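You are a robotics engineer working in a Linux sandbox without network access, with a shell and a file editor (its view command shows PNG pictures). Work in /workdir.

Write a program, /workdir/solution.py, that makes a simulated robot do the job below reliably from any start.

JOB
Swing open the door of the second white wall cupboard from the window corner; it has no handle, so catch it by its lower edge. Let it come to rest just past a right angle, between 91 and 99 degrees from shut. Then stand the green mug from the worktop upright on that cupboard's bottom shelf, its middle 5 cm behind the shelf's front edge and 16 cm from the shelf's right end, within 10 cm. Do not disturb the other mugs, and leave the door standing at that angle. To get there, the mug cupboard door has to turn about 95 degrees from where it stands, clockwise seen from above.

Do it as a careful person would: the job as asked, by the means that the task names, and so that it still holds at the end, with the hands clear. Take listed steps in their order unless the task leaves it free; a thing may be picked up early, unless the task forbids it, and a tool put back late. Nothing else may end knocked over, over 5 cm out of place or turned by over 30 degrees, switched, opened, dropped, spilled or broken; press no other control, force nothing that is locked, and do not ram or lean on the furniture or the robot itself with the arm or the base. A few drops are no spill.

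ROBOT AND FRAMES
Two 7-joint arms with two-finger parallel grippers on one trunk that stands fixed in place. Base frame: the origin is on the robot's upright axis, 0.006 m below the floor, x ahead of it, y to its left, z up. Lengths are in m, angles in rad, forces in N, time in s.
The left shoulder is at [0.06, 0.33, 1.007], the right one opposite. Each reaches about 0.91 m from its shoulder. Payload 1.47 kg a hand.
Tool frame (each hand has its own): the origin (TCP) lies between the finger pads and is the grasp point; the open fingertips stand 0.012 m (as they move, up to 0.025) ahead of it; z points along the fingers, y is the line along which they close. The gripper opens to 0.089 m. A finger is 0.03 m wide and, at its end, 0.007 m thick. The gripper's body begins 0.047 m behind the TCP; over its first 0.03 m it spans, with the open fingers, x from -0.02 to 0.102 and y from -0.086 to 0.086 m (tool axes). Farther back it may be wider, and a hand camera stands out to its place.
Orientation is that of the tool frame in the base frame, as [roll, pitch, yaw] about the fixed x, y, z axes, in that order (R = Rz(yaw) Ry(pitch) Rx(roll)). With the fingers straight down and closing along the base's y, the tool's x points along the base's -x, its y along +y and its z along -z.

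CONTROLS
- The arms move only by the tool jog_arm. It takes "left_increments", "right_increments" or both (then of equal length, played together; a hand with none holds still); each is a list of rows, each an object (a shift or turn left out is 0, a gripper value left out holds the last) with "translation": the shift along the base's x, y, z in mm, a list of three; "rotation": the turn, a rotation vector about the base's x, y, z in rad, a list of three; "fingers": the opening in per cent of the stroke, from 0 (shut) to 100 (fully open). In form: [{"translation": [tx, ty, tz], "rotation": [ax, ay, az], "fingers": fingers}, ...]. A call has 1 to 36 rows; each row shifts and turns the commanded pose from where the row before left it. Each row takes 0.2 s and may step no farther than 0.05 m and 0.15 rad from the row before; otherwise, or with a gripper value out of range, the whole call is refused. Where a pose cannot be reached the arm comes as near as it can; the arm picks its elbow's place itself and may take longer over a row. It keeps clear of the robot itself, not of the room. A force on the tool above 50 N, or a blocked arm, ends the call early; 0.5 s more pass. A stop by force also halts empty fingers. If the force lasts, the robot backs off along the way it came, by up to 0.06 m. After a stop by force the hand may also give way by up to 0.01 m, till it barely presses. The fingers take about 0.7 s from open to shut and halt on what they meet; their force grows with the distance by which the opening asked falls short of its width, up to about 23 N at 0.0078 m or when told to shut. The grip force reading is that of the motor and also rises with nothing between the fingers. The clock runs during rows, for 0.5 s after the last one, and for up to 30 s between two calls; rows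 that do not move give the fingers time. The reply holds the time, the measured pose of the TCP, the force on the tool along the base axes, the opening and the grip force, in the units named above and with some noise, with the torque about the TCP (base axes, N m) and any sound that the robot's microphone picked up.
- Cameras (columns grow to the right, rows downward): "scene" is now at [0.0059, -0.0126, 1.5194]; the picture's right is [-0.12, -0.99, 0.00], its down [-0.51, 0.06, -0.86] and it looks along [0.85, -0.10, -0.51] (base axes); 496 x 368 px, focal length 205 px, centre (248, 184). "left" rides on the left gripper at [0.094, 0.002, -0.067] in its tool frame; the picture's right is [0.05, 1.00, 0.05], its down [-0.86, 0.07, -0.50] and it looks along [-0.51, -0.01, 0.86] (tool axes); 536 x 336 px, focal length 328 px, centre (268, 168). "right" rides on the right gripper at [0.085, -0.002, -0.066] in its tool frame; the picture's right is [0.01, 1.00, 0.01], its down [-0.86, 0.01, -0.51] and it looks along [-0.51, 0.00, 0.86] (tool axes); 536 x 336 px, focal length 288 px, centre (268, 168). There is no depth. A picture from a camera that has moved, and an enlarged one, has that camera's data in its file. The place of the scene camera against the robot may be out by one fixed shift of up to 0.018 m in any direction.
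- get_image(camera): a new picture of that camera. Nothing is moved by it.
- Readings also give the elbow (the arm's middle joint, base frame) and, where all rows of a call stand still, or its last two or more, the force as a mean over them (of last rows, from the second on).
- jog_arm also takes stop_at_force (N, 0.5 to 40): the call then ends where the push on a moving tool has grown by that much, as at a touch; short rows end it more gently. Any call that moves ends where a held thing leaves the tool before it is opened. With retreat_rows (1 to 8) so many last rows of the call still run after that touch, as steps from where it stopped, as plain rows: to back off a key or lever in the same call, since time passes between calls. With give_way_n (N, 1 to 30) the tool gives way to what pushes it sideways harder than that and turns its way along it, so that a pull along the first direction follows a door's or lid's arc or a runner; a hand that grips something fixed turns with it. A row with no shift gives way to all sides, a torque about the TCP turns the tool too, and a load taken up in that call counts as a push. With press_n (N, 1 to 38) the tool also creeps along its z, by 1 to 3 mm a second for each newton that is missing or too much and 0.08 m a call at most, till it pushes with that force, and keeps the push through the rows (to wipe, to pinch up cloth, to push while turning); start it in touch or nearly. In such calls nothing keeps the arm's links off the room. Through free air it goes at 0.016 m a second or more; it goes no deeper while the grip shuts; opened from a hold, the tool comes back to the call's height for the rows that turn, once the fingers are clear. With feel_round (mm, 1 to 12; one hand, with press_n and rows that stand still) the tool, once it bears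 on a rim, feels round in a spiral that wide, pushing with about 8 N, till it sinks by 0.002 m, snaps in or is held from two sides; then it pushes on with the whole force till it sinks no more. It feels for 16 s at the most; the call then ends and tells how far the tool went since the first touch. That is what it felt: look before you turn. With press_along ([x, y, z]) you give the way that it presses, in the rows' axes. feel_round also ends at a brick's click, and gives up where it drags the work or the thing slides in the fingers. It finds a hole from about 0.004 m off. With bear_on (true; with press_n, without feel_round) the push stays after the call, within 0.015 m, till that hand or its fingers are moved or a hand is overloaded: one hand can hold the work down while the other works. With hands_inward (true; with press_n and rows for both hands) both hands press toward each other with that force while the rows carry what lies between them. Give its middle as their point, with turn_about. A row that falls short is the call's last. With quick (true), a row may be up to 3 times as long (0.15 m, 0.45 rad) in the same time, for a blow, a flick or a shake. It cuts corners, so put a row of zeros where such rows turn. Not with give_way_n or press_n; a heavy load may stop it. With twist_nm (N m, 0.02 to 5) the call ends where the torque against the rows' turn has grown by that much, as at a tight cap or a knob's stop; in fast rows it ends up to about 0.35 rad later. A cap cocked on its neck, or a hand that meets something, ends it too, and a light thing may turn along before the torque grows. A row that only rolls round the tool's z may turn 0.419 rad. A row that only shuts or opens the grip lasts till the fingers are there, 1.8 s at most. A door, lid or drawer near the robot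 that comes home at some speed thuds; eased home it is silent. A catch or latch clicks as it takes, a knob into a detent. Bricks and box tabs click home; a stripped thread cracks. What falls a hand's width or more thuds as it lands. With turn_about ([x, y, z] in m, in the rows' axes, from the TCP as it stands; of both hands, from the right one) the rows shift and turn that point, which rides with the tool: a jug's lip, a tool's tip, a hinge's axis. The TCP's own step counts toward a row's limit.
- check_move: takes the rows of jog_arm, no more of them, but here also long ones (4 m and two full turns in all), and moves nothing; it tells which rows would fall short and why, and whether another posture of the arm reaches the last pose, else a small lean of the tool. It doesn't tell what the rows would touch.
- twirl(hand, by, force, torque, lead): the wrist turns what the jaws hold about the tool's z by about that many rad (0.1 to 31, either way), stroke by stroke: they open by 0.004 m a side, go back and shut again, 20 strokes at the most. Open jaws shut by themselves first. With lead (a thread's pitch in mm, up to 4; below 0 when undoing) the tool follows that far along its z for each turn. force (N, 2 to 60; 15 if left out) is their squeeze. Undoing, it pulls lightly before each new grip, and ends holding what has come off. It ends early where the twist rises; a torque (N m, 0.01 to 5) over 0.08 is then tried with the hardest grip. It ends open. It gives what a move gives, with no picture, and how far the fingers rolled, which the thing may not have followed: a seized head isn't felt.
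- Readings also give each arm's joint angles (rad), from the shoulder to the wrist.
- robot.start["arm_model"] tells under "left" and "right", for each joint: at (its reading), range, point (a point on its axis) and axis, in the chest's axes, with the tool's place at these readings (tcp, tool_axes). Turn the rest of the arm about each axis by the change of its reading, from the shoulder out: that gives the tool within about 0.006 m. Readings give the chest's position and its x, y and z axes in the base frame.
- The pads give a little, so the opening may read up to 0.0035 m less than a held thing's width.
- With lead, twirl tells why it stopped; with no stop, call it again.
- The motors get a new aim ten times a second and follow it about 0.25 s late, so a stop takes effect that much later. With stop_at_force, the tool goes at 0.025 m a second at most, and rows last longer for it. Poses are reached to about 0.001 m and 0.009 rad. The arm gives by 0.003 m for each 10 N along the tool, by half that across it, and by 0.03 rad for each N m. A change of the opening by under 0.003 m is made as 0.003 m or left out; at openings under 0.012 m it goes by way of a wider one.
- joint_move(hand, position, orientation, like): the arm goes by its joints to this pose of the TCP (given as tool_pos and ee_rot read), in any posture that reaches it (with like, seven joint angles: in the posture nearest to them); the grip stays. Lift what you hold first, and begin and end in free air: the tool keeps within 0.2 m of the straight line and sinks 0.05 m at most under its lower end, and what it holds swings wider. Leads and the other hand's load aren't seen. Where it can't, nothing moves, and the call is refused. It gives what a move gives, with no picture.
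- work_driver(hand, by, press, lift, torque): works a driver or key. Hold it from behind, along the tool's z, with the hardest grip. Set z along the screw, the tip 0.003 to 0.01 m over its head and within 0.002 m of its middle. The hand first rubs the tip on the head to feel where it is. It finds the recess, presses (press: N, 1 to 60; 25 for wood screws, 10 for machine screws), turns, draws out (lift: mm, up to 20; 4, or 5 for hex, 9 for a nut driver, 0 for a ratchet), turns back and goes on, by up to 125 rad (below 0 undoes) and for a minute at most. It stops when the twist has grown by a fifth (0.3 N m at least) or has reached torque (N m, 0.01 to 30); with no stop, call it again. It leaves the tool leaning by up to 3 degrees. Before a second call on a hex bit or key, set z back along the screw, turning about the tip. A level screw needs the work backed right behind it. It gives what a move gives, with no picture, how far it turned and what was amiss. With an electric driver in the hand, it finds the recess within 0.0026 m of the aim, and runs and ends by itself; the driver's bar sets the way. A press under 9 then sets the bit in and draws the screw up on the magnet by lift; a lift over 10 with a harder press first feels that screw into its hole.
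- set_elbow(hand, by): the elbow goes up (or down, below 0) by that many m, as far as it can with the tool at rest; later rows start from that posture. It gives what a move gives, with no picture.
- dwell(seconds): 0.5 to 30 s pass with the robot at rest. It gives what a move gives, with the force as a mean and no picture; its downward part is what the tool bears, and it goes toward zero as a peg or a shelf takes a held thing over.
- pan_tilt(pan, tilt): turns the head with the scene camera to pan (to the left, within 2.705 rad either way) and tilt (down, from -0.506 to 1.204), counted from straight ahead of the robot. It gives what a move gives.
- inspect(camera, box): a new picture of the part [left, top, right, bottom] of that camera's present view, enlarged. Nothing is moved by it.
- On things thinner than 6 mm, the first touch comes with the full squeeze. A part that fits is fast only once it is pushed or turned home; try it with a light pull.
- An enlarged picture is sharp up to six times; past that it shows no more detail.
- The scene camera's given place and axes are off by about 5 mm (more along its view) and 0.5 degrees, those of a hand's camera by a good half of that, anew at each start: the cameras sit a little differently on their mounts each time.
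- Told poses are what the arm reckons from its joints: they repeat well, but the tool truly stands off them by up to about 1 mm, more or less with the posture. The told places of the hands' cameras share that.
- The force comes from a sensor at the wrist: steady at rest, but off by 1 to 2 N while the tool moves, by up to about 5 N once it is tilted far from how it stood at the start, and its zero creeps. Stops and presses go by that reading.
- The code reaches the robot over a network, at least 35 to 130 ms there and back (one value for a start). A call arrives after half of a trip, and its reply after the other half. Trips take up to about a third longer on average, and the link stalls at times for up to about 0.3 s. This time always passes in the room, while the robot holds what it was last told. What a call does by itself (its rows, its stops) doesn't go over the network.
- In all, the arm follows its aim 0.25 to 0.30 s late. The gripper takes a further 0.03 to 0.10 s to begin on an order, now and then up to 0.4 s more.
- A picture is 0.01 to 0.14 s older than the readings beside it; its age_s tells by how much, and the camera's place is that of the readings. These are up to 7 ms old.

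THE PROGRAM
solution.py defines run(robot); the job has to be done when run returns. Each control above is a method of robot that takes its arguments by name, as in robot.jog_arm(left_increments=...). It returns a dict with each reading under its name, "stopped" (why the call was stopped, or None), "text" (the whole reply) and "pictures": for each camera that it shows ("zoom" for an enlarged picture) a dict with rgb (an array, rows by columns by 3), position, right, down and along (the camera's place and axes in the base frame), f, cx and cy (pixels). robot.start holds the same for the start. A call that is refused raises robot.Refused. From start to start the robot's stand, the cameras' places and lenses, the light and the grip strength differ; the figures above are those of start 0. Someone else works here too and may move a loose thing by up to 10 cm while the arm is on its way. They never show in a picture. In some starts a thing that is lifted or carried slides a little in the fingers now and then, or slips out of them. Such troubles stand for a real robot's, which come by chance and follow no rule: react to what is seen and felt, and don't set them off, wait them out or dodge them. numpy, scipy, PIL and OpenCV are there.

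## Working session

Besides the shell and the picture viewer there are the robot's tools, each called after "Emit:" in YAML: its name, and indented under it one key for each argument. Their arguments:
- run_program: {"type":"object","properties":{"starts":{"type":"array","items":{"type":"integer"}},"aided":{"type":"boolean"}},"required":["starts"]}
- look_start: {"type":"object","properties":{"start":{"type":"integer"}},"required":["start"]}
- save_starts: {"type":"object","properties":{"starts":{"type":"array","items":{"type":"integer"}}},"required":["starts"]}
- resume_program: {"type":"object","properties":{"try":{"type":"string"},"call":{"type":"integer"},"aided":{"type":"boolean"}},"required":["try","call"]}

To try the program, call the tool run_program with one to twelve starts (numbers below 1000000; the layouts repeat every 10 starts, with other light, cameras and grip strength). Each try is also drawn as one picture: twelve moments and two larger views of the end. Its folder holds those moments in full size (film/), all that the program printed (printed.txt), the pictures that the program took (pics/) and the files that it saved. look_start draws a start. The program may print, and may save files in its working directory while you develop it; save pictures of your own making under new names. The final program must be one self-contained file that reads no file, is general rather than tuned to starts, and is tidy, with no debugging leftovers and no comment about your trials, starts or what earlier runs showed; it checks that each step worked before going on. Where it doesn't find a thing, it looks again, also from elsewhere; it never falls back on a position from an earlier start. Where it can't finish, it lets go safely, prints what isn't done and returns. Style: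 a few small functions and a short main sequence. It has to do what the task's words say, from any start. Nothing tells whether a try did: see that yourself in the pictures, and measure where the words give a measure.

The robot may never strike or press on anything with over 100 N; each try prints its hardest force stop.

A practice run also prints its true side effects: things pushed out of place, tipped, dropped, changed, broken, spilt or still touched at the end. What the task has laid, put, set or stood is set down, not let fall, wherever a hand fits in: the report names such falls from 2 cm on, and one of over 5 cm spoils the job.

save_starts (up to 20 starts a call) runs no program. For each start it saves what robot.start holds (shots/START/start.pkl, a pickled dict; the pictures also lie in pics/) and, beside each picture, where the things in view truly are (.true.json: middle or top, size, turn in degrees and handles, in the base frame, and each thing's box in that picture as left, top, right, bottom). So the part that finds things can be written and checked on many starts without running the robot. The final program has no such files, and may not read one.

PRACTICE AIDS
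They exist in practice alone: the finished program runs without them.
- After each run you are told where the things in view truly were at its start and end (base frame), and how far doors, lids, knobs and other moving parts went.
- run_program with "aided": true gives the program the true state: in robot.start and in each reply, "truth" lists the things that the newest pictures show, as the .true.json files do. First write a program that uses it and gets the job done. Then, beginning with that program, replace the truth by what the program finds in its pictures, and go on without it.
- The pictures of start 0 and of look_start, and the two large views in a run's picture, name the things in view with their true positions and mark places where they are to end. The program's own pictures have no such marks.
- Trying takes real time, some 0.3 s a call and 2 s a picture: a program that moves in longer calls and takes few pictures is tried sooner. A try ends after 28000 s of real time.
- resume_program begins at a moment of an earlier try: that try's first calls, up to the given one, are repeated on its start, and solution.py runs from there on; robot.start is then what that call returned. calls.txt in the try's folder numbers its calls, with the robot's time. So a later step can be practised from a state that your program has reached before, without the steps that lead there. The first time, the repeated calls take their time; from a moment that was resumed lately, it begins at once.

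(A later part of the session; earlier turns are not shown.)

```bash
cd /workdir && cat mk.sh && wc -l src/*.py && cat src/a_core.py
```

```text
#!/bin/sh
cd /workdir/src && cat a_core.py b_see.py b_lines.py c_job.py "$@" > ../solution.py
  314 src/a_core.py
   62 src/b_lines.py
  137 src/b_see.py
  238 src/c_job.py
   48 src/z_aid.py
   54 src/z_log.py
   10 src/z_res.py
    8 src/z_shape.py
    4 src/z_t10.py
   21 src/z_t69.py
   19 src/z_t80.py
  915 total
"""Swing the second wall cupboard open by its door's lower edge and stand the green mug inside.

Poses are 4 x 4 matrices in the base frame. The cupboard's own frame has its origin at the foot
of the hinge, with x into the wall, y to the left and z up from the cupboard's underside.
"""
from itertools import accumulate, pairwise, product

import cv2
import numpy as np
from numpy.linalg import inv, norm
from scipy.ndimage import binary_erosion, binary_propagation, distance_transform_edt, map_coordinates
from scipy.optimize import least_squares
from scipy.signal import find_peaks
from scipy.spatial.transform import Rotation

DOOR_GOAL = 95.0                            # degrees from shut
DOOR_WIDTH, DOOR_HEIGHT = 0.555, 0.91
LIP = 0.010                                 # the door's lower edge hangs this far under the cupboard
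SHELF_FRONT, SHELF_TOP, SHELF_END = 0.03, 0.018, 0.02 - DOOR_WIDTH
WORKTOP = -0.425
MUG_GOAL = np.array([SHELF_FRONT + 0.048, SHELF_END + 0.157, SHELF_TOP])
MUG_HEIGHT, MUG_MOUTH = 0.092, 0.036
MUG_MIDDLE = np.array([0, 0, MUG_HEIGHT / 2])
MUG_OUTLINE = ((0.0355, 0), (0.0395, MUG_HEIGHT))     # radius, height
MUG_HANDLE = np.array([(0.036, 0, 0.076), (0.062, 0, 0.076), (0.073, 0, 0.066),
                       (0.073, 0, 0.042), (0.06, 0, 0.028), (0.034, 0, 0.024)])
RING = np.array([(np.cos(angle), np.sin(angle), 0) for angle in np.radians(range(0, 360, 10))])
INWARD, LEFT, UP = np.eye(3)
RANDOM = np.random.default_rng(0)
CELL = 0.01
CELLS = np.moveaxis(np.mgrid[-0.25:0.32:CELL, -0.95:0:CELL, WORKTOP:0], 0, -1)[:, :, 0]     # the worktop, up to the wall
HOOK = (-0.015, 0, 0.025)                   # upper corner of the shut fingers, in tool axes
BALLS = np.array([                          # they cover an arm stretched upright: link, mm from the shoulder, radius
    (1, 0, 0, 90, 55), (2, 30, 0, 205, 60), (2, 50, 10, 295, 55), (3, 50, -70, 295, 55), (3, -20, -80, 365, 50),
    (3, -25, 0, 385, 50), (4, -25, 0, 475, 50), (4, -25, -40, 555, 40), (4, -25, -25, 635, 55), (5, -100, 0, 637, 47),
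    (5, -100, 0, 700, 42), (6, -100, 0, 765, 45), (6, -185, 0, 812, 30), (6, -100, 60, 815, 27), (6, -100, -60, 815, 27),
    (6, -100, 0, 882, 45)])


class Unfinished(Exception):
    """A step failed for good."""


# ---------------------------------------------------------------- geometry

def pose(point=(0, 0, 0), yaw=0.0, lean=0.0, roll=0.0):
    """The pose at a point whose z leans from upright toward yaw and is then rolled (degrees)."""
    matrix = np.eye(4)
    matrix[:3, :3] = Rotation.from_euler("ZYZ", [yaw, lean, roll], degrees=True).as_matrix()
    matrix[:3, 3] = point
    return matrix


RESTS = [pose(), pose(lean=90, roll=65), pose(lean=90, roll=-65)]     # standing, or lying on its handle


def shifted(start, shift):
    return pose(shift) @ start


def apply(frame, points):
    return np.asarray(points) @ frame[:3, :3].T + frame[:3, 3]


def offset(start, end):
    """The shift and the rotation vector that lead from one pose to another."""
    return end[:3, 3] - start[:3, 3], Rotation.from_matrix(end[:3, :3] @ start[:3, :3].T).as_rotvec()


def apart(start, end, distance, turn=np.pi):
    """Whether two poses differ by more than a distance or a turn."""
    return any(norm(offset(start, end), axis=1) > (distance, turn))


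def line(start, end, count):
    """So many evenly spaced poses after start, up to end."""
    shift, turn = offset(start, end)
    parts = np.arange(1, count + 1)[:, None] / count
    poses = np.tile(start, (count, 1, 1))
    poses[:, :3, :3] = Rotation.from_rotvec(parts * turn).as_matrix() @ start[:3, :3]
    poses[:, :3, 3] += parts * shift
    return list(poses)


def box_gap(points, low, high):
    """Distance of points from a box, below zero inside it."""
    out = np.maximum(np.subtract(low, points), np.subtract(points, high))
    return norm(np.maximum(out, 0), axis=-1) + np.minimum(out.max(-1), 0)


class Room:
    """The cupboard's frame, its door's angle, and how far each cell of the worktop is from the things on it."""

    def __init__(self, frame):
        self.frame, self.door, self.free = frame, 0.0, np.ones(CELLS.shape[:2])

    def in_front(self, tool):
        """A pose of the hand, drawn straight out from in or under the cupboards."""
        return shifted(tool, min(0, -0.14 - (inv(self.frame) @ tool)[0, 3]) * self.frame[:3, 0])

    def gaps(self, points, swing_to):
        """Distances of points from the wall cupboards, the worktop, the things seen on it, and where others may be.

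        The door goes along with the last of each set of points, up to the angle swing_to.
        """
        local = apply(inv(self.frame), points)
        x, y, z = np.moveaxis(local, -1, 0)
        angle = np.clip(np.arctan2(-x, -y)[..., -1:], *np.radians(sorted([self.door, swing_to])))
        on_door = np.stack([x * np.cos(angle) - y * np.sin(angle), x * np.sin(angle) + y * np.cos(angle), z], -1)
        door = box_gap(on_door, [0, -DOOR_WIDTH, -LIP], [0.02, 0, 9])
        cupboards = box_gap(local, [0, -9, -LIP], [9, 9, 9])
        if self.door > 45:
            cupboards = np.maximum(cupboards, -box_gap(local, [-9, SHELF_END, SHELF_TOP], [0.2, 0, 0.29]))
        tall = box_gap(local, [-0.08, -9, -9], [9, 9, WORKTOP + 0.23])
        low = box_gap(local, [-0.26, -9, -9], [9, 9, WORKTOP + 0.1])
        beside = map_coordinates(self.free, (local - CELLS[0, 0]).T[:2] / CELL, order=1, mode="nearest").T
        return np.minimum(door, cupboards), z - WORKTOP, np.maximum(beside, z - WORKTOP - 0.23), np.minimum(tall, low)


# ---------------------------------------------------------------- arms

class Arm:
    """One arm: its readings, its moves, and its kinematics for many postures at once."""

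    def __init__(self, body, hand):
        self.body, self.hand, self.shut = body, hand, False
        self.rest = self.tool()
        model, chest = body.readings["arm_model"][hand], body.readings["chest position"]
        self.zero = np.array(model["at"])
        self.low, self.high = np.transpose(model["range"])
        self.low[3] = 0.45                  # the elbow stays a little bent
        self.pivots = np.add(model["point"], chest)
        self.axes = np.array(model["axis"]) / norm(model["axis"], axis=1, keepdims=True)
        self.twists = np.zeros((7, 4, 4))
        self.twists[:, :3, :3] = np.cross(np.eye(3), self.axes[:, None])
        self.twists[:, :3, 3] = np.cross(self.pivots, self.axes)
        self.home = pose(np.add(model["tcp"], chest))
        self.home[:3, :3] = Rotation.from_matrix(np.transpose(model["tool_axes"])).as_matrix()
        self.links, self.radii = BALLS[:, 0], BALLS[:, 4] / 1000
        upright = self.frames(np.zeros(7))[0, self.links]
        self.centres = [apply(inv(frame), self.pivots[1] + ball[1:4] / 1000) for frame, ball in zip(upright, BALLS)]

    def read(self, name):
        return np.array(self.body.readings[f"{self.hand}_{name}"])

    def tool(self):
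        matrix = pose(self.read("tool_pos"))
        matrix[:3, :3] = Rotation.from_euler("xyz", self.read("ee_rot")).as_matrix()
        return matrix

    def frames(self, postures):
        turn = (np.atleast_2d(postures) - self.zero).T[..., None, None]
        twists = self.twists[:, None]
        steps = np.eye(4) + np.sin(turn) * twists + (1 - np.cos(turn)) * (twists @ twists)
        return np.stack(list(accumulate(steps, np.matmul)), 1)

    def balls(self, postures):
        """Centres of the balls that cover the arm; the last one is round the fingers."""
        frames = self.frames(postures)[:, self.links]
        return np.einsum("nbij,bj->nbi", frames[..., :3, :3], self.centres) + frames[..., :3, 3]

    def rates(self, postures):
        """The tool's poses, and how each joint shifts and turns it there."""
        frames = self.frames(postures)
        tools = frames[:, -1] @ self.home
        axes = np.einsum("nkij,kj->nki", frames[..., :3, :3], self.axes)
        pivots = np.einsum("nkij,kj->nki", frames[..., :3, :3], self.pivots) + frames[..., :3, 3]
        return tools, np.concatenate([np.cross(axes, tools[:, None, :3, 3] - pivots), 0.3 * axes], 2)

    def follow(self, postures, goals, rounds):
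        """Track the goals with the least joint motion, as jog_arm does; gives postures and misses."""
        for _ in range(rounds):
            tools, rates = self.rates(postures)
            miss = np.hstack([goals[:, :3, 3] - tools[:, :3, 3],
                              0.15 * np.cross(tools[:, :3, :3], goals[:, :3, :3], axis=1).sum(2)])
            step = (rates @ np.linalg.solve(rates.swapaxes(1, 2) @ rates + 2e-4 * np.eye(6), miss[..., None]))[..., 0]
            postures = np.clip(postures + step / np.maximum(1, 2 * abs(step).max(1, keepdims=True)), self.low, self.high)
        return postures, norm(self.frames(postures)[:, -1] @ self.home - goals, axis=(1, 2))

    def jog(self, rows, **options):
        """Play rows of any number, up to a stop."""
        for first in range(0, len(rows), 36):
            if self.body.call("jog_arm", **{f"{self.hand}_increments": rows[first:first + 36]}, **options)["stopped"]:
                break

    def move(self, way, step=0.04, **options):
        """Go through the poses of a way; tells whether the last one was reached."""
        rows = []
        for start, end in zip([self.tool(), *way], way):
            shift, turn = offset(start, end)
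            count = int(max(norm(shift) / step, norm(turn) / min(0.14, 4 * step))) + 1
            rows += [{"translation": list(1000 * shift / count), "rotation": list(turn / count)}] * count
        self.jog(rows, **options)
        return not apart(self.tool(), way[-1], 0.008, 0.05)

    def touch(self, goal, beyond):
        """Creep to the goal and beyond, up to a touch; tells whether it came that near the goal."""
        for _ in range(3):
            self.move([shifted(goal, beyond)], 0.002, stop_at_force=4)
            if not apart(self.tool(), goal, norm(beyond)):
                break
        return bool(self.body.readings["stopped"]) and not apart(self.tool(), goal, norm(beyond))

    def grip(self, opening):
        self.jog([{"fingers": opening}])
        self.shut = opening == 0

    def holds_mug(self):
        return self.shut and 0.065 < self.read("width") < 0.085


class Body:
    """The robot with its newest readings."""

    def __init__(self, robot):
        self.robot, self.readings = robot, dict(robot.start)
        self.right, self.left = Arm(self, "right"), Arm(self, "left")

    def call(self, control, **arguments):
        reply = getattr(self.robot, control)(**arguments)
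        self.readings.update(reply)
        return reply

    def look(self, camera):
        return View(self.call("get_image", camera=camera)["pictures"][camera])

    def face(self, point):
        x, y, z = np.subtract(point, self.readings["chest position"]) - [0, 0, 0.55]
        self.call("pan_tilt", pan=np.arctan2(y, x), tilt=np.clip(np.arctan2(-z, np.hypot(x, y)), -0.5, 1.2))


# ---------------------------------------------------------------- planning

def strain(arm, room, postures, swing_to):
    """How badly postures near the room, the rest of the robot, the joints' ends and a singularity.

    swing_to is None on free ways; at work it is the door's last angle, and the fingers may touch.
    """
    balls = arm.balls(postures)
    other = arm.body.left if arm is arm.body.right else arm.body.right
    cupboards, worktop, things, unseen = room.gaps(balls, room.door if swing_to is None else swing_to)
    mast = norm(balls[..., :2], axis=-1) - 0.08
    stand = box_gap(balls, arm.pivots[0] - [0, 0, 1], arm.pivots[0]) - 0.07
    twin = (norm(balls[:, :, None] - other.balls(other.read("joint angles")), axis=-1) - other.radii).min(-1)
    stand[:, :3] = worktop[:, 0] = 1
    if swing_to is not None:
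        cupboards[:, -1] = worktop[:, -1] = 1
        unseen[:, -7:] = 1
    hard = np.min([cupboards, worktop, things], 0) - arm.radii
    soft = np.min([unseen, mast, stand, twin], 0) - arm.radii
    margins = np.minimum(postures - arm.low, arm.high - postures)
    agility = np.linalg.svd(arm.rates(postures)[1], compute_uv=False)[:, -1:]
    return sum(((np.maximum(0, wanted - given) / unit) ** power).sum(1) for given, wanted, unit, power in (
        (hard, 0.05, 0.03, 4), (hard, 0.01, 0.001, 2), (soft, 0.04, 0.04, 2),
        (margins, 0.45, 0.32, 2), (agility, 0.04, 0.01, 2)))


def rehearse(arm, room, postures, ways, swing_to=None):
    """The cost of following one way from each posture, and the postures at their ends."""
    cost = 0
    for goals in ways.swapaxes(0, 1):
        reached, miss = arm.follow(postures, goals, 4)
        cost = cost + strain(arm, room, reached, swing_to) + 100 * (miss > 0.004) + ((reached - postures) ** 2).sum(1)
        postures = reached
    return cost, postures


def forecast(arm, room, leads, ways, swing_to):
    """The cost of each free lead from the arm's present posture, with its way after it."""
    cost, arrived = rehearse(arm, room, np.tile(arm.read("joint angles"), (len(leads), 1)), leads)
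    return cost + rehearse(arm, room, arrived, ways, swing_to)[0]


def plan(arm, room, ways, prices, swing_to):
    """Choose the best of some ways, and a free lead to its start that leaves the arm well posed for it.

    Gives the cost (over 100 where nothing will do), the way's index and the lead's poses.
    """
    ways, prices, now = np.array(ways), np.broadcast_to(prices, len(ways)), arm.read("joint angles")
    picks = np.arange(2000) % len(ways)
    seeds = 0.85 * RANDOM.uniform(arm.low, arm.high, (len(picks), 7))
    seeds[:len(ways)] = now
    goals, _ = arm.follow(seeds, ways[picks, 0], 25)
    cost = rehearse(arm, room, goals, ways[picks], swing_to)[0] + prices[picks] + 0.5 * norm(goals - now, axis=1)
    best = np.repeat(np.argsort(cost)[:40], 15)
    picks, goals = picks[best], goals[best]
    bows = RANDOM.normal(size=goals.shape) * np.tile(np.linspace(0, 0.7, 15), 40)[:, None]
    leads = np.stack([arm.frames(now + part * (goals - now) + np.sin(np.pi * part) * bows)[:, -1] @ arm.home
                      for part in np.linspace(0, 1, 26)[1:]], 1)
    leads[:, -1] = ways[picks, 0]
    lengths = norm(np.diff(leads[..., :3, 3], axis=1), axis=2).sum(1)
    cost = forecast(arm, room, leads, ways[picks], swing_to) + lengths + prices[picks]
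    return cost.min(), picks[cost.argmin()], leads[cost.argmin()]


def travel(arm, room, ways, prices=0.0, swing_to=None):
    """Go to the start of the best of some ways, planning anew where the arm is held up or its posture turns out badly.

    Gives the way's index, or None where the arm does not get there.
    """
    ways, prices, swing_to = np.array(ways), prices + np.zeros(len(ways)), swing_to or room.door
    for _ in range(4):
        cost, index, lead = plan(arm, room, ways, prices, swing_to)
        for done in range(5, len(lead) + 1, 5) if cost < 100 else ():
            start = arm.tool()
            if not arm.move(lead[done - 5:done]):
                arm.move([start])
                prices[index] += 30
                break
            if forecast(arm, room, lead[None, done:], ways[None, index], swing_to) > cost + 10:
                break
            if done == len(lead):
                return index
    return None
```

```bash
cd /workdir && cat src/b_see.py src/b_lines.py
```

```text
# ---------------------------------------------------------------- seeing

class View:
    """A picture with its camera."""

    def __init__(self, picture):
        self.rgb = np.asarray(picture["rgb"], np.float32)
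        self.light = np.log(cv2.GaussianBlur(self.rgb.mean(-1), (0, 0), 0.6) + 10)
        self.eye, self.focal = np.array(picture["position"]), picture["f"]
        axes = Rotation.from_matrix([picture["right"], picture["down"], picture["along"]]).as_matrix()
        self.lens = np.array([[self.focal, 0, picture["cx"] - 0.5], [0, self.focal, picture["cy"] - 0.5], [0, 0, 1]]) @ axes

    def project(self, points):
        seen = (points - self.eye) @ self.lens.T
        return seen[..., :2] / np.maximum(seen[..., 2:], 1e-3)

    def rays(self, pixels):
        rays = np.insert(pixels, 2, 1, axis=-1) @ inv(self.lens).T
        return rays / norm(rays, axis=-1, keepdims=True)


def colours(view):
    """Red, green and blue as shares of the picture's white."""
    rgb = cv2.GaussianBlur(view.rgb, (0, 0), 0.8)
    return np.moveaxis(rgb / np.median(rgb[rgb.min(-1) >= np.median(rgb.min(-1))], axis=0), -1, 0)


def green_share(view):
    """How green each pixel is, from 0 to 1, and where it is too dark to tell."""
    red, green, blue = colours(view)
    excess = ((green - np.maximum(red, blue)) / (green + 0.15)).astype(np.float32)
    share = np.clip(2 * excess / np.maximum(cv2.dilate(excess, np.ones((5, 5))), 0.12) - 0.5, 0, 1)
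    dark = cv2.dilate((green < 0.13).astype(np.uint8), np.ones((3, 3))) > 0
    return share * ~dark, dark


def see_free_worktop(view, frame):
    """How far each cell of the worktop is from the wall and from what a hand's camera shows on it, the mug aside."""
    things = (colours(view).min(0) < 0.3) & (cv2.dilate(green_share(view)[0], np.ones((41, 41))) < 1)
    things[int(0.6 * len(things)):] = False     # the hand's own fingers
    taken = map_coordinates(things, view.project(apply(frame, CELLS)).T[::-1], order=0).T
    taken = binary_propagation(binary_erosion(taken, iterations=3), np.ones((3, 3)), taken)
    taken[-1] = True
    return CELL * distance_transform_edt(~taken)


class MugOutline:
    """A green patch in a picture, cut out and scaled down, to lay poses of the mug over."""

    def __init__(self, view, share, dark, box):
        self.view, self.scale = view, 80 / max(box[2:4])
        self.corner, self.size = box[:2] - 20 / self.scale, (box[2:4] * self.scale).astype(int) + 40
        cut = self.scale * np.column_stack([np.eye(2), -self.corner])
        self.known = cv2.warpAffine(1 - dark.astype(np.float32), cut, self.size) > 0.99
        self.seen = cv2.warpAffine(share, cut, self.size) * self.known

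    def drawn(self, mug):
        """Where the mug would show green."""
        def pixels(points):
            places = (self.view.project(apply(mug, points)) - self.corner) * self.scale
            return np.clip(16 * (3 * places + 1), -1e5, 1e5).astype(np.int32)

        eye, canvas = apply(inv(mug), self.view.eye), np.zeros(3 * self.size[::-1], np.uint8)
        thickness = int(min(0.03 * self.scale * self.view.focal / norm(eye), 200)) + 1
        cv2.polylines(canvas, [pixels(MUG_HANDLE)], False, 255, thickness, shift=4)
        body = np.vstack([RING * radius + [0, 0, height] for radius, height in MUG_OUTLINE])
        cv2.fillConvexPoly(canvas, cv2.convexHull(pixels(body)), 255, shift=4)
        if eye[2] > MUG_HEIGHT:
            cv2.fillConvexPoly(canvas, pixels(RING * MUG_MOUTH + [0, 0, MUG_HEIGHT]), 0, shift=4)
        return cv2.resize(canvas, self.size, interpolation=cv2.INTER_AREA) * self.known / np.float32(255)

    def misfit(self, mug, blur=1):
        """Drawn less seen green; wide gaps in the green count little, as glare makes them."""
        lack = self.drawn(mug) - self.seen
        lack -= 0.8 * np.maximum(0, cv2.morphologyEx(lack, cv2.MORPH_OPEN, np.ones((5, 5))))
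        return cv2.GaussianBlur(lack, (0, 0), blur)[::2, ::2].ravel()

    def doubt(self, mug):
        """The misfit as a share of all the green."""
        return (self.misfit(mug) ** 2).sum() / (cv2.GaussianBlur(self.seen, (0, 0), 1)[::2, ::2] ** 2).sum()

    def laid_over(self, mug, distance):
        """The mug shifted so that it shows as large as the patch, and at its place."""
        aim = self.size / 2
        for _ in range(4):
            mug = shifted(mug, self.view.eye + distance * self.view.rays(self.corner + aim / self.scale) - apply(mug, MUG_MIDDLE))
            corner, size = np.reshape(cv2.boundingRect(np.uint8(self.drawn(mug) > 0.3)), (2, 2))
            aim = aim + (self.size - size) / 2 - corner
            distance *= (size.sum() + 1) / (self.size.sum() - 80 - 8 * self.scale)
        return mug

    def fitted(self, mug):
        """The best pose near the given one, found from coarse to fine."""
        def moved(change):
            turn = pose(change[:3] / 1000)
            turn[:3, :3] = Rotation.from_rotvec(change[3:] / 50).as_matrix()
            return mug @ pose(MUG_MIDDLE) @ turn @ pose(-MUG_MIDDLE)

        def misfit(change, blur):
            return self.misfit(moved(change), blur)

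        def slopes(change, blur):
            return np.transpose([misfit(change + step, blur) - misfit(change - step, blur) for step in np.eye(6)]) / 2

        for blur in (5, 1):
            mug = moved(least_squares(misfit, np.zeros(6), slopes, x_scale=3, ftol=3e-3, max_nfev=15, args=[blur]).x)
        return mug

    def best(self, distance, guess):
        """The pose that fits best. One near a guess is preferred, and a hidden handle stays as it was guessed."""
        starts = (self.laid_over(pose(yaw=yaw) @ rest, distance) for yaw, rest in product(range(0, 360, 15), RESTS))
        free = min(map(self.fitted, sorted(starts, key=self.doubt)[:6]), key=self.doubt)
        if guess is None:
            return free
        sunk = min(guess @ shifts(-UP, 0.01, 0.05, 0.003), key=self.doubt)
        led = min(map(self.fitted, (guess, sunk, self.laid_over(guess, distance))), key=self.doubt)
        mug = led if self.doubt(led) < 2 * self.doubt(free) else free
        x, y, _, _ = inv(mug) @ guess[:, 0]
        unturned = mug @ pose(yaw=np.degrees(np.arctan2(y, x)))
        return unturned if self.doubt(unturned) < 1.2 * self.doubt(mug) else mug


def see_mug(view, near, reach, guess=None):
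    """The green mug's pose if it shows within reach of a point, else None."""
    share, dark = green_share(view)
    _, _, boxes, middles = cv2.connectedComponentsWithStats(cv2.dilate(np.uint8(share > 0.5), np.ones((5, 5))))
    distance = norm(near - view.eye)
    close = norm(np.cross(view.rays(middles[1:]), near - view.eye), axis=1) < reach + MUG_HEIGHT / 2
    large = boxes[1:, 2:4].max(1) > 0.5 * MUG_HEIGHT * view.focal / (distance + reach / 2)
    for box in sorted(boxes[1:][close & large], key=lambda box: -box[4])[:3]:
        outline = MugOutline(view, share, dark, box)
        mug = outline.best(distance, guess)
        if outline.doubt(mug) < 0.25 and norm(apply(mug, MUG_MIDDLE) - near) < reach:
            return mug
    return None


def contrast(view, frames, start, end, seam=False):
    """How well a line of each frame shows, up to 1: as a dark seam, or as an edge that is brighter on its right."""
    pixels = view.project(np.linspace(start, end, 40) @ frames[..., :3, :3].swapaxes(-1, -2) + frames[..., None, :3, 3])
    along = np.gradient(pixels, axis=-2)
    aside = along[..., ::-1] * [-1, 1] / norm(along, axis=-1, keepdims=True) * (3 if seam else 1)
    left, middle, right = (map_coordinates(view.light, (pixels + side * aside).T[::-1], order=1, cval=np.nan).T
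                           for side in (-1, 0, 1))
    rise = np.nan_to_num(np.minimum(left, right) - middle if seam else right - left)
    return (rise / (abs(rise) + (0.03 if seam else 0.1))).mean(-1)


def clearest(view, frames, start, end, seam=False):
    """The frame in which a line shows best, and how well."""
    frames = frames.reshape(-1, 4, 4)
    scores = contrast(view, frames, start, end, seam)
    return frames[scores.argmax()], scores.max()


def turns(*span):
    return np.array([[pose(yaw=angle)] for angle in np.arange(*span)])


def shifts(direction, *span):
    return np.array([pose(length * direction) for length in np.arange(*span)])


def see_cupboard(view):
    """The cupboard's frame from the row's edges, its end at the corner and the door's two seams, or None."""
    heading, edge = np.degrees(np.arctan2(view.lens[2, 1], view.lens[2, 0])), (2 * LEFT, -0.5 * LEFT)
    top, _ = clearest(view, pose(view.eye, heading) @ turns(-70, 30) @ pose(INWARD) @ shifts(UP, 0.5, 1.5, 0.005), *edge)
    top, _ = clearest(view, top @ turns(-2, 2, 0.1) @ shifts(UP, -0.03, 0.03, 0.001), *edge)
    seams = top @ shifts(LEFT, -1, 2, 0.002)
    peaks, _ = find_peaks(contrast(view, seams, -0.03 * UP, -0.8 * UP, seam=True), height=0.25, distance=30)
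    for free, hinge in pairwise(seams[peaks]):
        top = shifted(hinge, (hinge[:3, 3] - view.eye) * (DOOR_WIDTH / norm(hinge - free) - 1))
        first_door, past_corner = (contrast(view, top, (left + 0.3) * LEFT, left * LEFT) for left in (0.1, 0.65))
        frame = shifted(top, -DOOR_HEIGHT * UP)
        _, lower_edge = clearest(view, frame @ shifts(UP, -0.04, 0.03, 0.002), -LEFT, 0.5 * LEFT)
        if first_door > 0.45 > past_corner and view.project(apply(top, LEFT))[0] > 0 and lower_edge > 0.1:
            return frame
    return None


def see_corner(view, frame):
    """The cupboard's frame at its known height, bettered by a close look up at the door's lower corner."""
    corner = pose((0.004, -DOOR_WIDTH, -LIP))
    places = frame @ corner @ turns(-3, 3, 0.1) @ shifts(INWARD, -0.04, 0.04, 0.0005)
    place, edge = clearest(view, places, -0.05 * LEFT, 0.2 * LEFT)
    place, seam = clearest(view, place @ shifts(LEFT, -0.04, 0.04, 0.0005), 0.02 * UP, 0.1 * UP, seam=True)
    return place @ inv(corner) if min(edge, seam) > 0.5 else frame


def see_door(view, frame):
    """The door's angle from the run of its top edge, 0 where its seam shows it shut, or None."""
    tops = frame @ turns(-110, -10, 0.25) @ shifts(UP, DOOR_HEIGHT - 0.04, DOOR_HEIGHT + 0.04, 0.002)
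    scores = abs(contrast(view, tops, (0.02, -0.02, 0), (0.02, 0.03 - DOOR_WIDTH, 0))).max(1)
    if scores.max() > 0.46:
        return 110 - 0.25 * scores.argmax()
    seams = frame @ shifts(LEFT, -DOOR_WIDTH - 0.03, -DOOR_WIDTH + 0.03, 0.002)
    return 0.0 if clearest(view, seams, 0.3 * UP, 0.85 * UP, seam=True)[1] > 0.75 else None
```

```bash
cd /workdir && cat src/c_job.py src/z_log.py; ls; ls dev old
```

```text
# ---------------------------------------------------------------- the door

def find_cupboard(body):
    """Turn the head to and fro until the cupboard shows."""
    pan = body.readings["head pan, tilt"][0]
    for turn in (0, -0.15, 0.15, -0.35, 0.35, -0.7, 0.7, -1.1, 1.1, -1.5, 1.5):
        body.call("pan_tilt", pan=np.clip(pan + turn, -2.7, 2.7), tilt=-0.15)
        frame = see_cupboard(body.look("scene"))
        if frame is not None:
            return Room(frame)
    raise Unfinished("the cupboard is not in sight")


def find_door(body, room):
    """The door's angle, as the head sees it."""
    for spot in ((-0.25, -0.1, 0.55), (-0.1, -0.3, 0.7), (-0.4, 0, 0.7)):
        body.face(apply(room.frame, spot))
        angle = see_door(body.look("scene"), room.frame)
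        if angle is not None:
            return angle
    raise Unfinished("the door's angle cannot be made out")


def hooked(room, angle, radius, yaw, depth, height=0.0):
    """The hand's pose with the tip of its shut fingers so deep behind the door's face at this angle."""
    return room.frame @ pose(apply(pose(yaw=-angle), [depth, -radius, height]), yaw, 60) @ inv(pose(HOOK))


def swing_way(room, end, radius, first_yaw, last_yaw):
    """From free air under the lower edge, up beside it, along the door's arc, and down away from it."""
    side, first_radius = np.sign(end - room.door), DOOR_WIDTH - 0.075
    first = [hooked(room, room.door, first_radius, first_yaw, *spot)
             for spot in ((0.055 * side, -0.09), (-0.04, -0.05), (0.055 * side, -0.05), (0.055 * side, 0))]
    if room.door == 0:
        first[0] = room.frame @ pose((-0.11, -DOOR_WIDTH - 0.045, -0.06), 60, 75)     # looks up at the door's corner
    else:
        first[1] = first[0]
    arc = [hooked(room, room.door + part * (end - room.door), first_radius + early * (radius - first_radius),
                  first_yaw + early * (last_yaw - first_yaw), 0.012 * side)
           for part, early in zip(np.linspace(0, 1, 11), np.minimum(1, np.linspace(0, 1.6, 11)))]
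    return first + arc + [hooked(room, end, radius, last_yaw, 0.05 * side, height) for height in (-0.02, -0.1)]


def swings(arm, room):
    """This arm's swings toward the goal, which they need not reach: their settings, ways and prices."""
    x, y, _ = apply(inv(room.frame), arm.pivots[0])
    bearing, shut = np.degrees(np.arctan2(0.03 - y, -0.42 - x)), room.door == 0
    ends = [end for end in (DOOR_GOAL, DOOR_GOAL - 1.5, 80, 65) if end == DOOR_GOAL or end > room.door + 20]
    settings = [(end, DOOR_WIDTH - inset, 60 if shut else bearing + turn, bearing + turn)
                for end, inset, turn in product(ends, (0.075, 0.13, 0.19) if shut else (0.075,), (-20, 0, 20, 35))]
    return settings, [swing_way(room, *each) for each in settings], [2 * (DOOR_GOAL - each[0]) for each in settings]


def feel_cupboard(arm, room, way):
    """Look at the shut door's corner and touch the underside behind it, to place the cupboard exactly."""
    view = arm.body.look(arm.hand)
    if not (arm.move(way[1:3], 0.02, stop_at_force=10) and arm.touch(way[3], 0.035 * UP)):
        arm.move(way[2::-1], 0.02)
        raise Unfinished("the cupboard's underside is not where it was seen")
    room.frame = see_corner(view, shifted(room.frame, (arm.tool()[2, 3] - way[3][2, 3] - 0.002) * UP))


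def swing(body, room):
    """Hook the door's lower edge and lead it toward the goal, as far as the better arm gets."""
    arm = min(body.right, body.left, key=lambda arm: plan(arm, room, *swings(arm, room)[1:], DOOR_GOAL)[0])
    settings, ways, prices = swings(arm, room)
    arm.grip(0)
    index = travel(arm, room, ways, prices, DOOR_GOAL)
    if index is None:
        raise Unfinished("no hand gets under the door")
    if room.door == 0:
        feel_cupboard(arm, room, ways[index])
    else:
        arm.move(ways[index][1:3], 0.02)
    way = swing_way(room, *settings[index])
    if arm.move(way[3:5], 0.01) and arm.move(way[5:-3], 0.015) and arm.move(way[-3:-2], 0.004):
        arm.move(way[-2:], 0.007)
    else:
        arm.move([shifted(arm.tool(), -0.06 * UP)], 0.01)


def park(arm, room):
    """Bring the hand back to where it rested at first."""
    if apart(arm.tool(), arm.rest, 0.05):
        travel(arm, room, [[arm.rest]])


def open_door(body, room):
    """Swing the door until it is seen to stand at its goal."""
    for tries in range(5):
        if abs(room.door - DOOR_GOAL) < 3.2:
            return park(body.left, room)
        if tries < 4:
            park(body.right, room)
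            park(body.left, room)
            swing(body, room)
            room.door = find_door(body, room)
    raise Unfinished(f"the door stands at {room.door:.0f} degrees")


# ---------------------------------------------------------------- the mug

def find_mug(arm, room):
    """Look down on the worktop from one place after another until the mug shows, and note what stands round it."""
    for place in ((-0.12, -0.5), (-0.15, -0.8), (-0.2, -0.25), (-0.05, -0.6)):
        spot = room.frame @ pose((*place, WORKTOP) + MUG_MIDDLE)
        lookouts = [[spot @ pose(yaw=yaw, lean=lean, roll=180) @ pose((0.11, 0, -0.27))]
                    for yaw, lean in product((0, 20, 40), (110, 120))]
        if travel(arm, room, lookouts) is not None:
            view = arm.body.look(arm.hand)
            mug = see_mug(view, spot[:3, 3], 0.3)
            if mug is not None:
                room.free = see_free_worktop(view, room.frame)
                return mug
    raise Unfinished("the green mug is not in sight on the worktop")


def watch(arm, mug, reach):
    """The mug's pose as the hand's camera sees it now, or None where it is not within reach of the given one."""
    return see_mug(arm.body.look(arm.hand), apply(mug, MUG_MIDDLE), reach, mug)


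def approach_way(room, mug, hold):
    """From free air to a look at the mug, over it if it stands, then to just before it, and round it."""
    before = mug @ hold @ pose((0, 0, -0.065))
    over = before @ pose(np.multiply((0.05, 0, -0.035), mug[2, 2]))
    return [room.in_front(over), over, before, mug @ hold]


def carry_places(room, mug, hold, yaw, aside):
    """The mug's poses: up, round the cupboard's lower edge, in with the hand heading at yaw, and onto the shelf."""
    lifted = shifted(mug, 0.04 * UP)
    clear = room.in_front(lifted @ hold) @ inv(hold)
    goal = room.frame @ pose(MUG_GOAL - aside * LEFT, yaw - np.degrees(np.arctan2(hold[1, 2], hold[0, 2])))
    inside = shifted(goal, 0.03 * UP)
    before = shifted(inside, room.frame[:3, :3] @ [-0.2, -0.09 * np.tan(np.radians(yaw)), 0])
    return np.array([mug, lifted, *line(lifted, clear, 2), *line(clear, before, 5), *line(before, inside, 2), goal])


def grips(room, mug):
    """The level grips from opposite the mug's handle: their settings, their ways to the shelf and out, and prices."""
    holds = [pose((0, 0, MUG_HEIGHT - 0.027), turn, 90 + tilt, 180) @ pose((0, 0, -0.002))
             for turn, tilt in product((-55, -40, -20, 0, 20, 40, 55), (5, 13, 22))]
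    settings = list(product([hold for hold in holds if abs((mug @ hold)[2, 1]) < 0.35], (0, 15, 28), (0, 0.04)))
    carries = [(each[0], carry_places(room, mug, *each)) for each in settings]
    ways = [[*approach_way(room, mug, hold), *places[1:] @ hold, *approach_way(room, places[-1], hold)[2::-2]]
            for hold, places in carries]
    return settings, ways, [50 * aside for _, _, aside in settings]


def close_in(arm, room, mug, hold):
    """Bring the fingers round the mug, looking after each step; gives its last pose and whether they are there."""
    passed = [arm.tool()]
    for step, slack in enumerate((0.025, 0.007, 0.01), 1):
        reached = arm.move([approach_way(room, mug, hold)[step]], 0.01, stop_at_force=5)
        expected, mug = mug, watch(arm, mug, 0.15)
        if not reached or mug is None or apart(mug @ hold, expected @ hold, slack, 0.3):
            arm.move(passed[::-1], 0.02)
            return mug, False
        passed.append(arm.tool())
    return mug, True


def let_go(arm, room, hold):
    arm.grip(100)
    arm.move(approach_way(room, arm.tool() @ inv(hold), hold)[2::-2], 0.02)


def take_mug(arm, room):
    """Grip the mug on the worktop, following it if it is moved; gives the places to carry it through, and the hold."""
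    mug = None
    arm.grip(100)
    for _ in range(10):
        mug = find_mug(arm, room) if mug is None else mug
        settings, ways, prices = grips(room, mug)
        index = travel(arm, room, ways, prices) if ways else None
        if index is None:
            raise Unfinished("the green mug is out of reach")
        hold = settings[index][0]
        mug, between_fingers = close_in(arm, room, mug, hold)
        if between_fingers:
            arm.grip(0)
            if arm.holds_mug():
                return carry_places(room, arm.tool() @ inv(hold), *settings[index]), hold
            let_go(arm, room, hold)
            mug = None
    raise Unfinished("the green mug cannot be gripped")


def carry(arm, room, places, first_hold):
    """Carry the mug onto the shelf, watching how it sits in the fingers; put it back if it slides far or is held up."""
    hold = first_hold
    for step in range(1, len(places) - 1):
        guard = {"stop_at_force": 8} if step >= len(places) - 3 else {}
        going = arm.move([places[step] @ hold], 0.02, **guard) and arm.holds_mug()
        mug = watch(arm, arm.tool() @ inv(hold), 0.08)
        hold = hold if mug is None else inv(mug) @ arm.tool()
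        going = going and not apart(hold, first_hold, 0.02, 0.35)
        if not going:
            break
    if not (going and arm.touch(places[-1] @ hold, -0.015 * UP)):
        if arm.holds_mug() and step > 1:
            arm.move(places[step - 1:0:-1] @ hold, 0.02)
        if arm.holds_mug():
            arm.touch(places[0] @ hold, -0.025 * UP)
    if arm.holds_mug():
        let_go(arm, room, hold)
    else:
        arm.move([shifted(room.in_front(arm.tool()), rise * UP) for rise in (0, 0.05)], 0.02)


def shelve_mug(arm, room):
    """Take the mug to the shelf until it is seen to stand there."""
    for _ in range(6):
        places, hold = take_mug(arm, room)
        carry(arm, room, places, hold)
        mug = watch(arm, places[-1], 0.06)
        if mug is not None and mug[2, 2] > 0.98 and abs(mug[2, 3] - places[-1][2, 3]) < 0.02:
            return
    raise Unfinished("the green mug does not stand on the shelf")


def run(robot):
    body = Body(robot)
    left_to_do = "the door and the mug"
    try:
        room = find_cupboard(body)
        open_door(body, room)
        left_to_do = "the mug"
        shelve_mug(body.right, room)
        left_to_do = "the door"
        room.door = find_door(body, room)
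        open_door(body, room)
        print(f"Done: the mug stands on the shelf and the door at {room.door:.0f} degrees.")
    except (Unfinished, robot.Refused) as reason:
        print(f"Not done: {left_to_do}; {reason}.")


# ---- development logging (not part of the final program)
import pickle, time, traceback
np.set_printoptions(precision=3, suppress=True, linewidth=170)
LOG = open('log.txt', 'w'); STATE = {'n': 0, 'body': None, 'room': None}
def log(*a): print('%6.1f' % (STATE['body'].readings.get('time', 0) if STATE['body'] else 0), *a, file=LOG, flush=True)
def loc(m):
    if m is None or STATE['room'] is None: return m
    L = inv(STATE['room'].frame) @ m
    return '%s x%s z%s' % (L[:3, 3], L[:3, 0].round(2), L[:3, 2].round(2))
_call = Body.call
def call(self, control, **a):
    STATE['body'] = self
    q = self.right.read('joint angles')
    r = _call(self, control, **a)
    if r['stopped']: log('STOP', r['stopped'][:110], self.right.read('wrist_force'))
    if control == 'get_image':
        STATE['n'] += 1
        pickle.dump((r['pictures'][a['camera']], r.get('truth'), {k: v for k, v in self.readings.items() if k not in ('pictures', 'truth')}, {'frame': STATE['room'] and STATE['room'].frame}), open('%02d_%s.pkl' % (STATE['n'], a['camera']), 'wb'))
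    return r
Body.call = call
def wrap(name, show):
    f = globals()[name]
    def g(*a, **k):
        r = f(*a, **k); log(name, show(r, *a)); return r
    globals()[name] = g
def fr(F): return None if F is None else (F[:3, 3], round(float(np.degrees(np.arctan2(F[1, 0], F[0, 0]))), 2))
def setroom(r, *a): STATE['room'] = r; return ''
wrap('see_cupboard', lambda r, *a: fr(r)); wrap('find_cupboard', setroom)
wrap('see_corner', lambda r, v, f: (fr(f), fr(r))); wrap('see_door', lambda r, *a: r)
wrap('see_mug', lambda r, *a: ('pic %d' % STATE['n'], loc(r)))
wrap('plan', lambda r, arm, *a: (arm.hand, round(float(r[0]), 1), int(r[1])))
wrap('take_mug', lambda r, arm, room: ('hold', r[1][:3, 2].round(2), 'width', float(arm.read('width')), 'in', loc(r[0][-1] @ r[1])))
wrap('let_go', lambda r, arm, *a: loc(arm.tool())); wrap('close_in', lambda r, *a: r[1]); wrap('carry', lambda r, arm, *a: loc(arm.tool()))
_touch = Arm.touch
def touch(self, goal, beyond):
    r = _touch(self, goal, beyond); log('touch', r, offset(goal, self.tool())[0]); return r
Arm.touch = touch
_move = Arm.move
def move(self, way, *a, **k):
    r = _move(self, way, *a, **k)
    if not r and not self.body.readings['stopped']: log('SHORT', offset(way[-1], self.tool()), self.read('joint angles'))
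    return r
Arm.move = move

_forecast = forecast
def forecast(arm, room, leads, ways, swing_to):
    r = _forecast(arm, room, leads, ways, swing_to)
    if len(leads) == 1: log('   rest', r.round(1), arm.read('joint angles'))
    return r
_swing = swing
def swing(body, room):
    _swing(body, room); log('swung', loc(body.right.tool()), loc(body.left.tool()))
dev
mk.sh
old
pics
runs
shots
solution.py
src
start0
dev:
bk.py
data.py
e1.py
e2.py
e3.py
e4.py
e5.py
e6.py
e7.py
ed.py
kin.py
lib.py
mont.py
ov.py
ov2.py
ovm.py
pk.py
pl.py
study.py
study2.py
study3.py
t_cup.py
t_door.py
t_free.py
t_look.py
t_mug.py
t_mug2.py
t_plan.py
t_plan2.py
t_plan3.py
t_plan4.py
t_plan5.py
t_slid.py
v_asym.py
v_band.py

old:
a_core.py
b_lines.py
b_see.py
c_job.py
d_steps.py
solution_018.py
v18
z_aid.py
```

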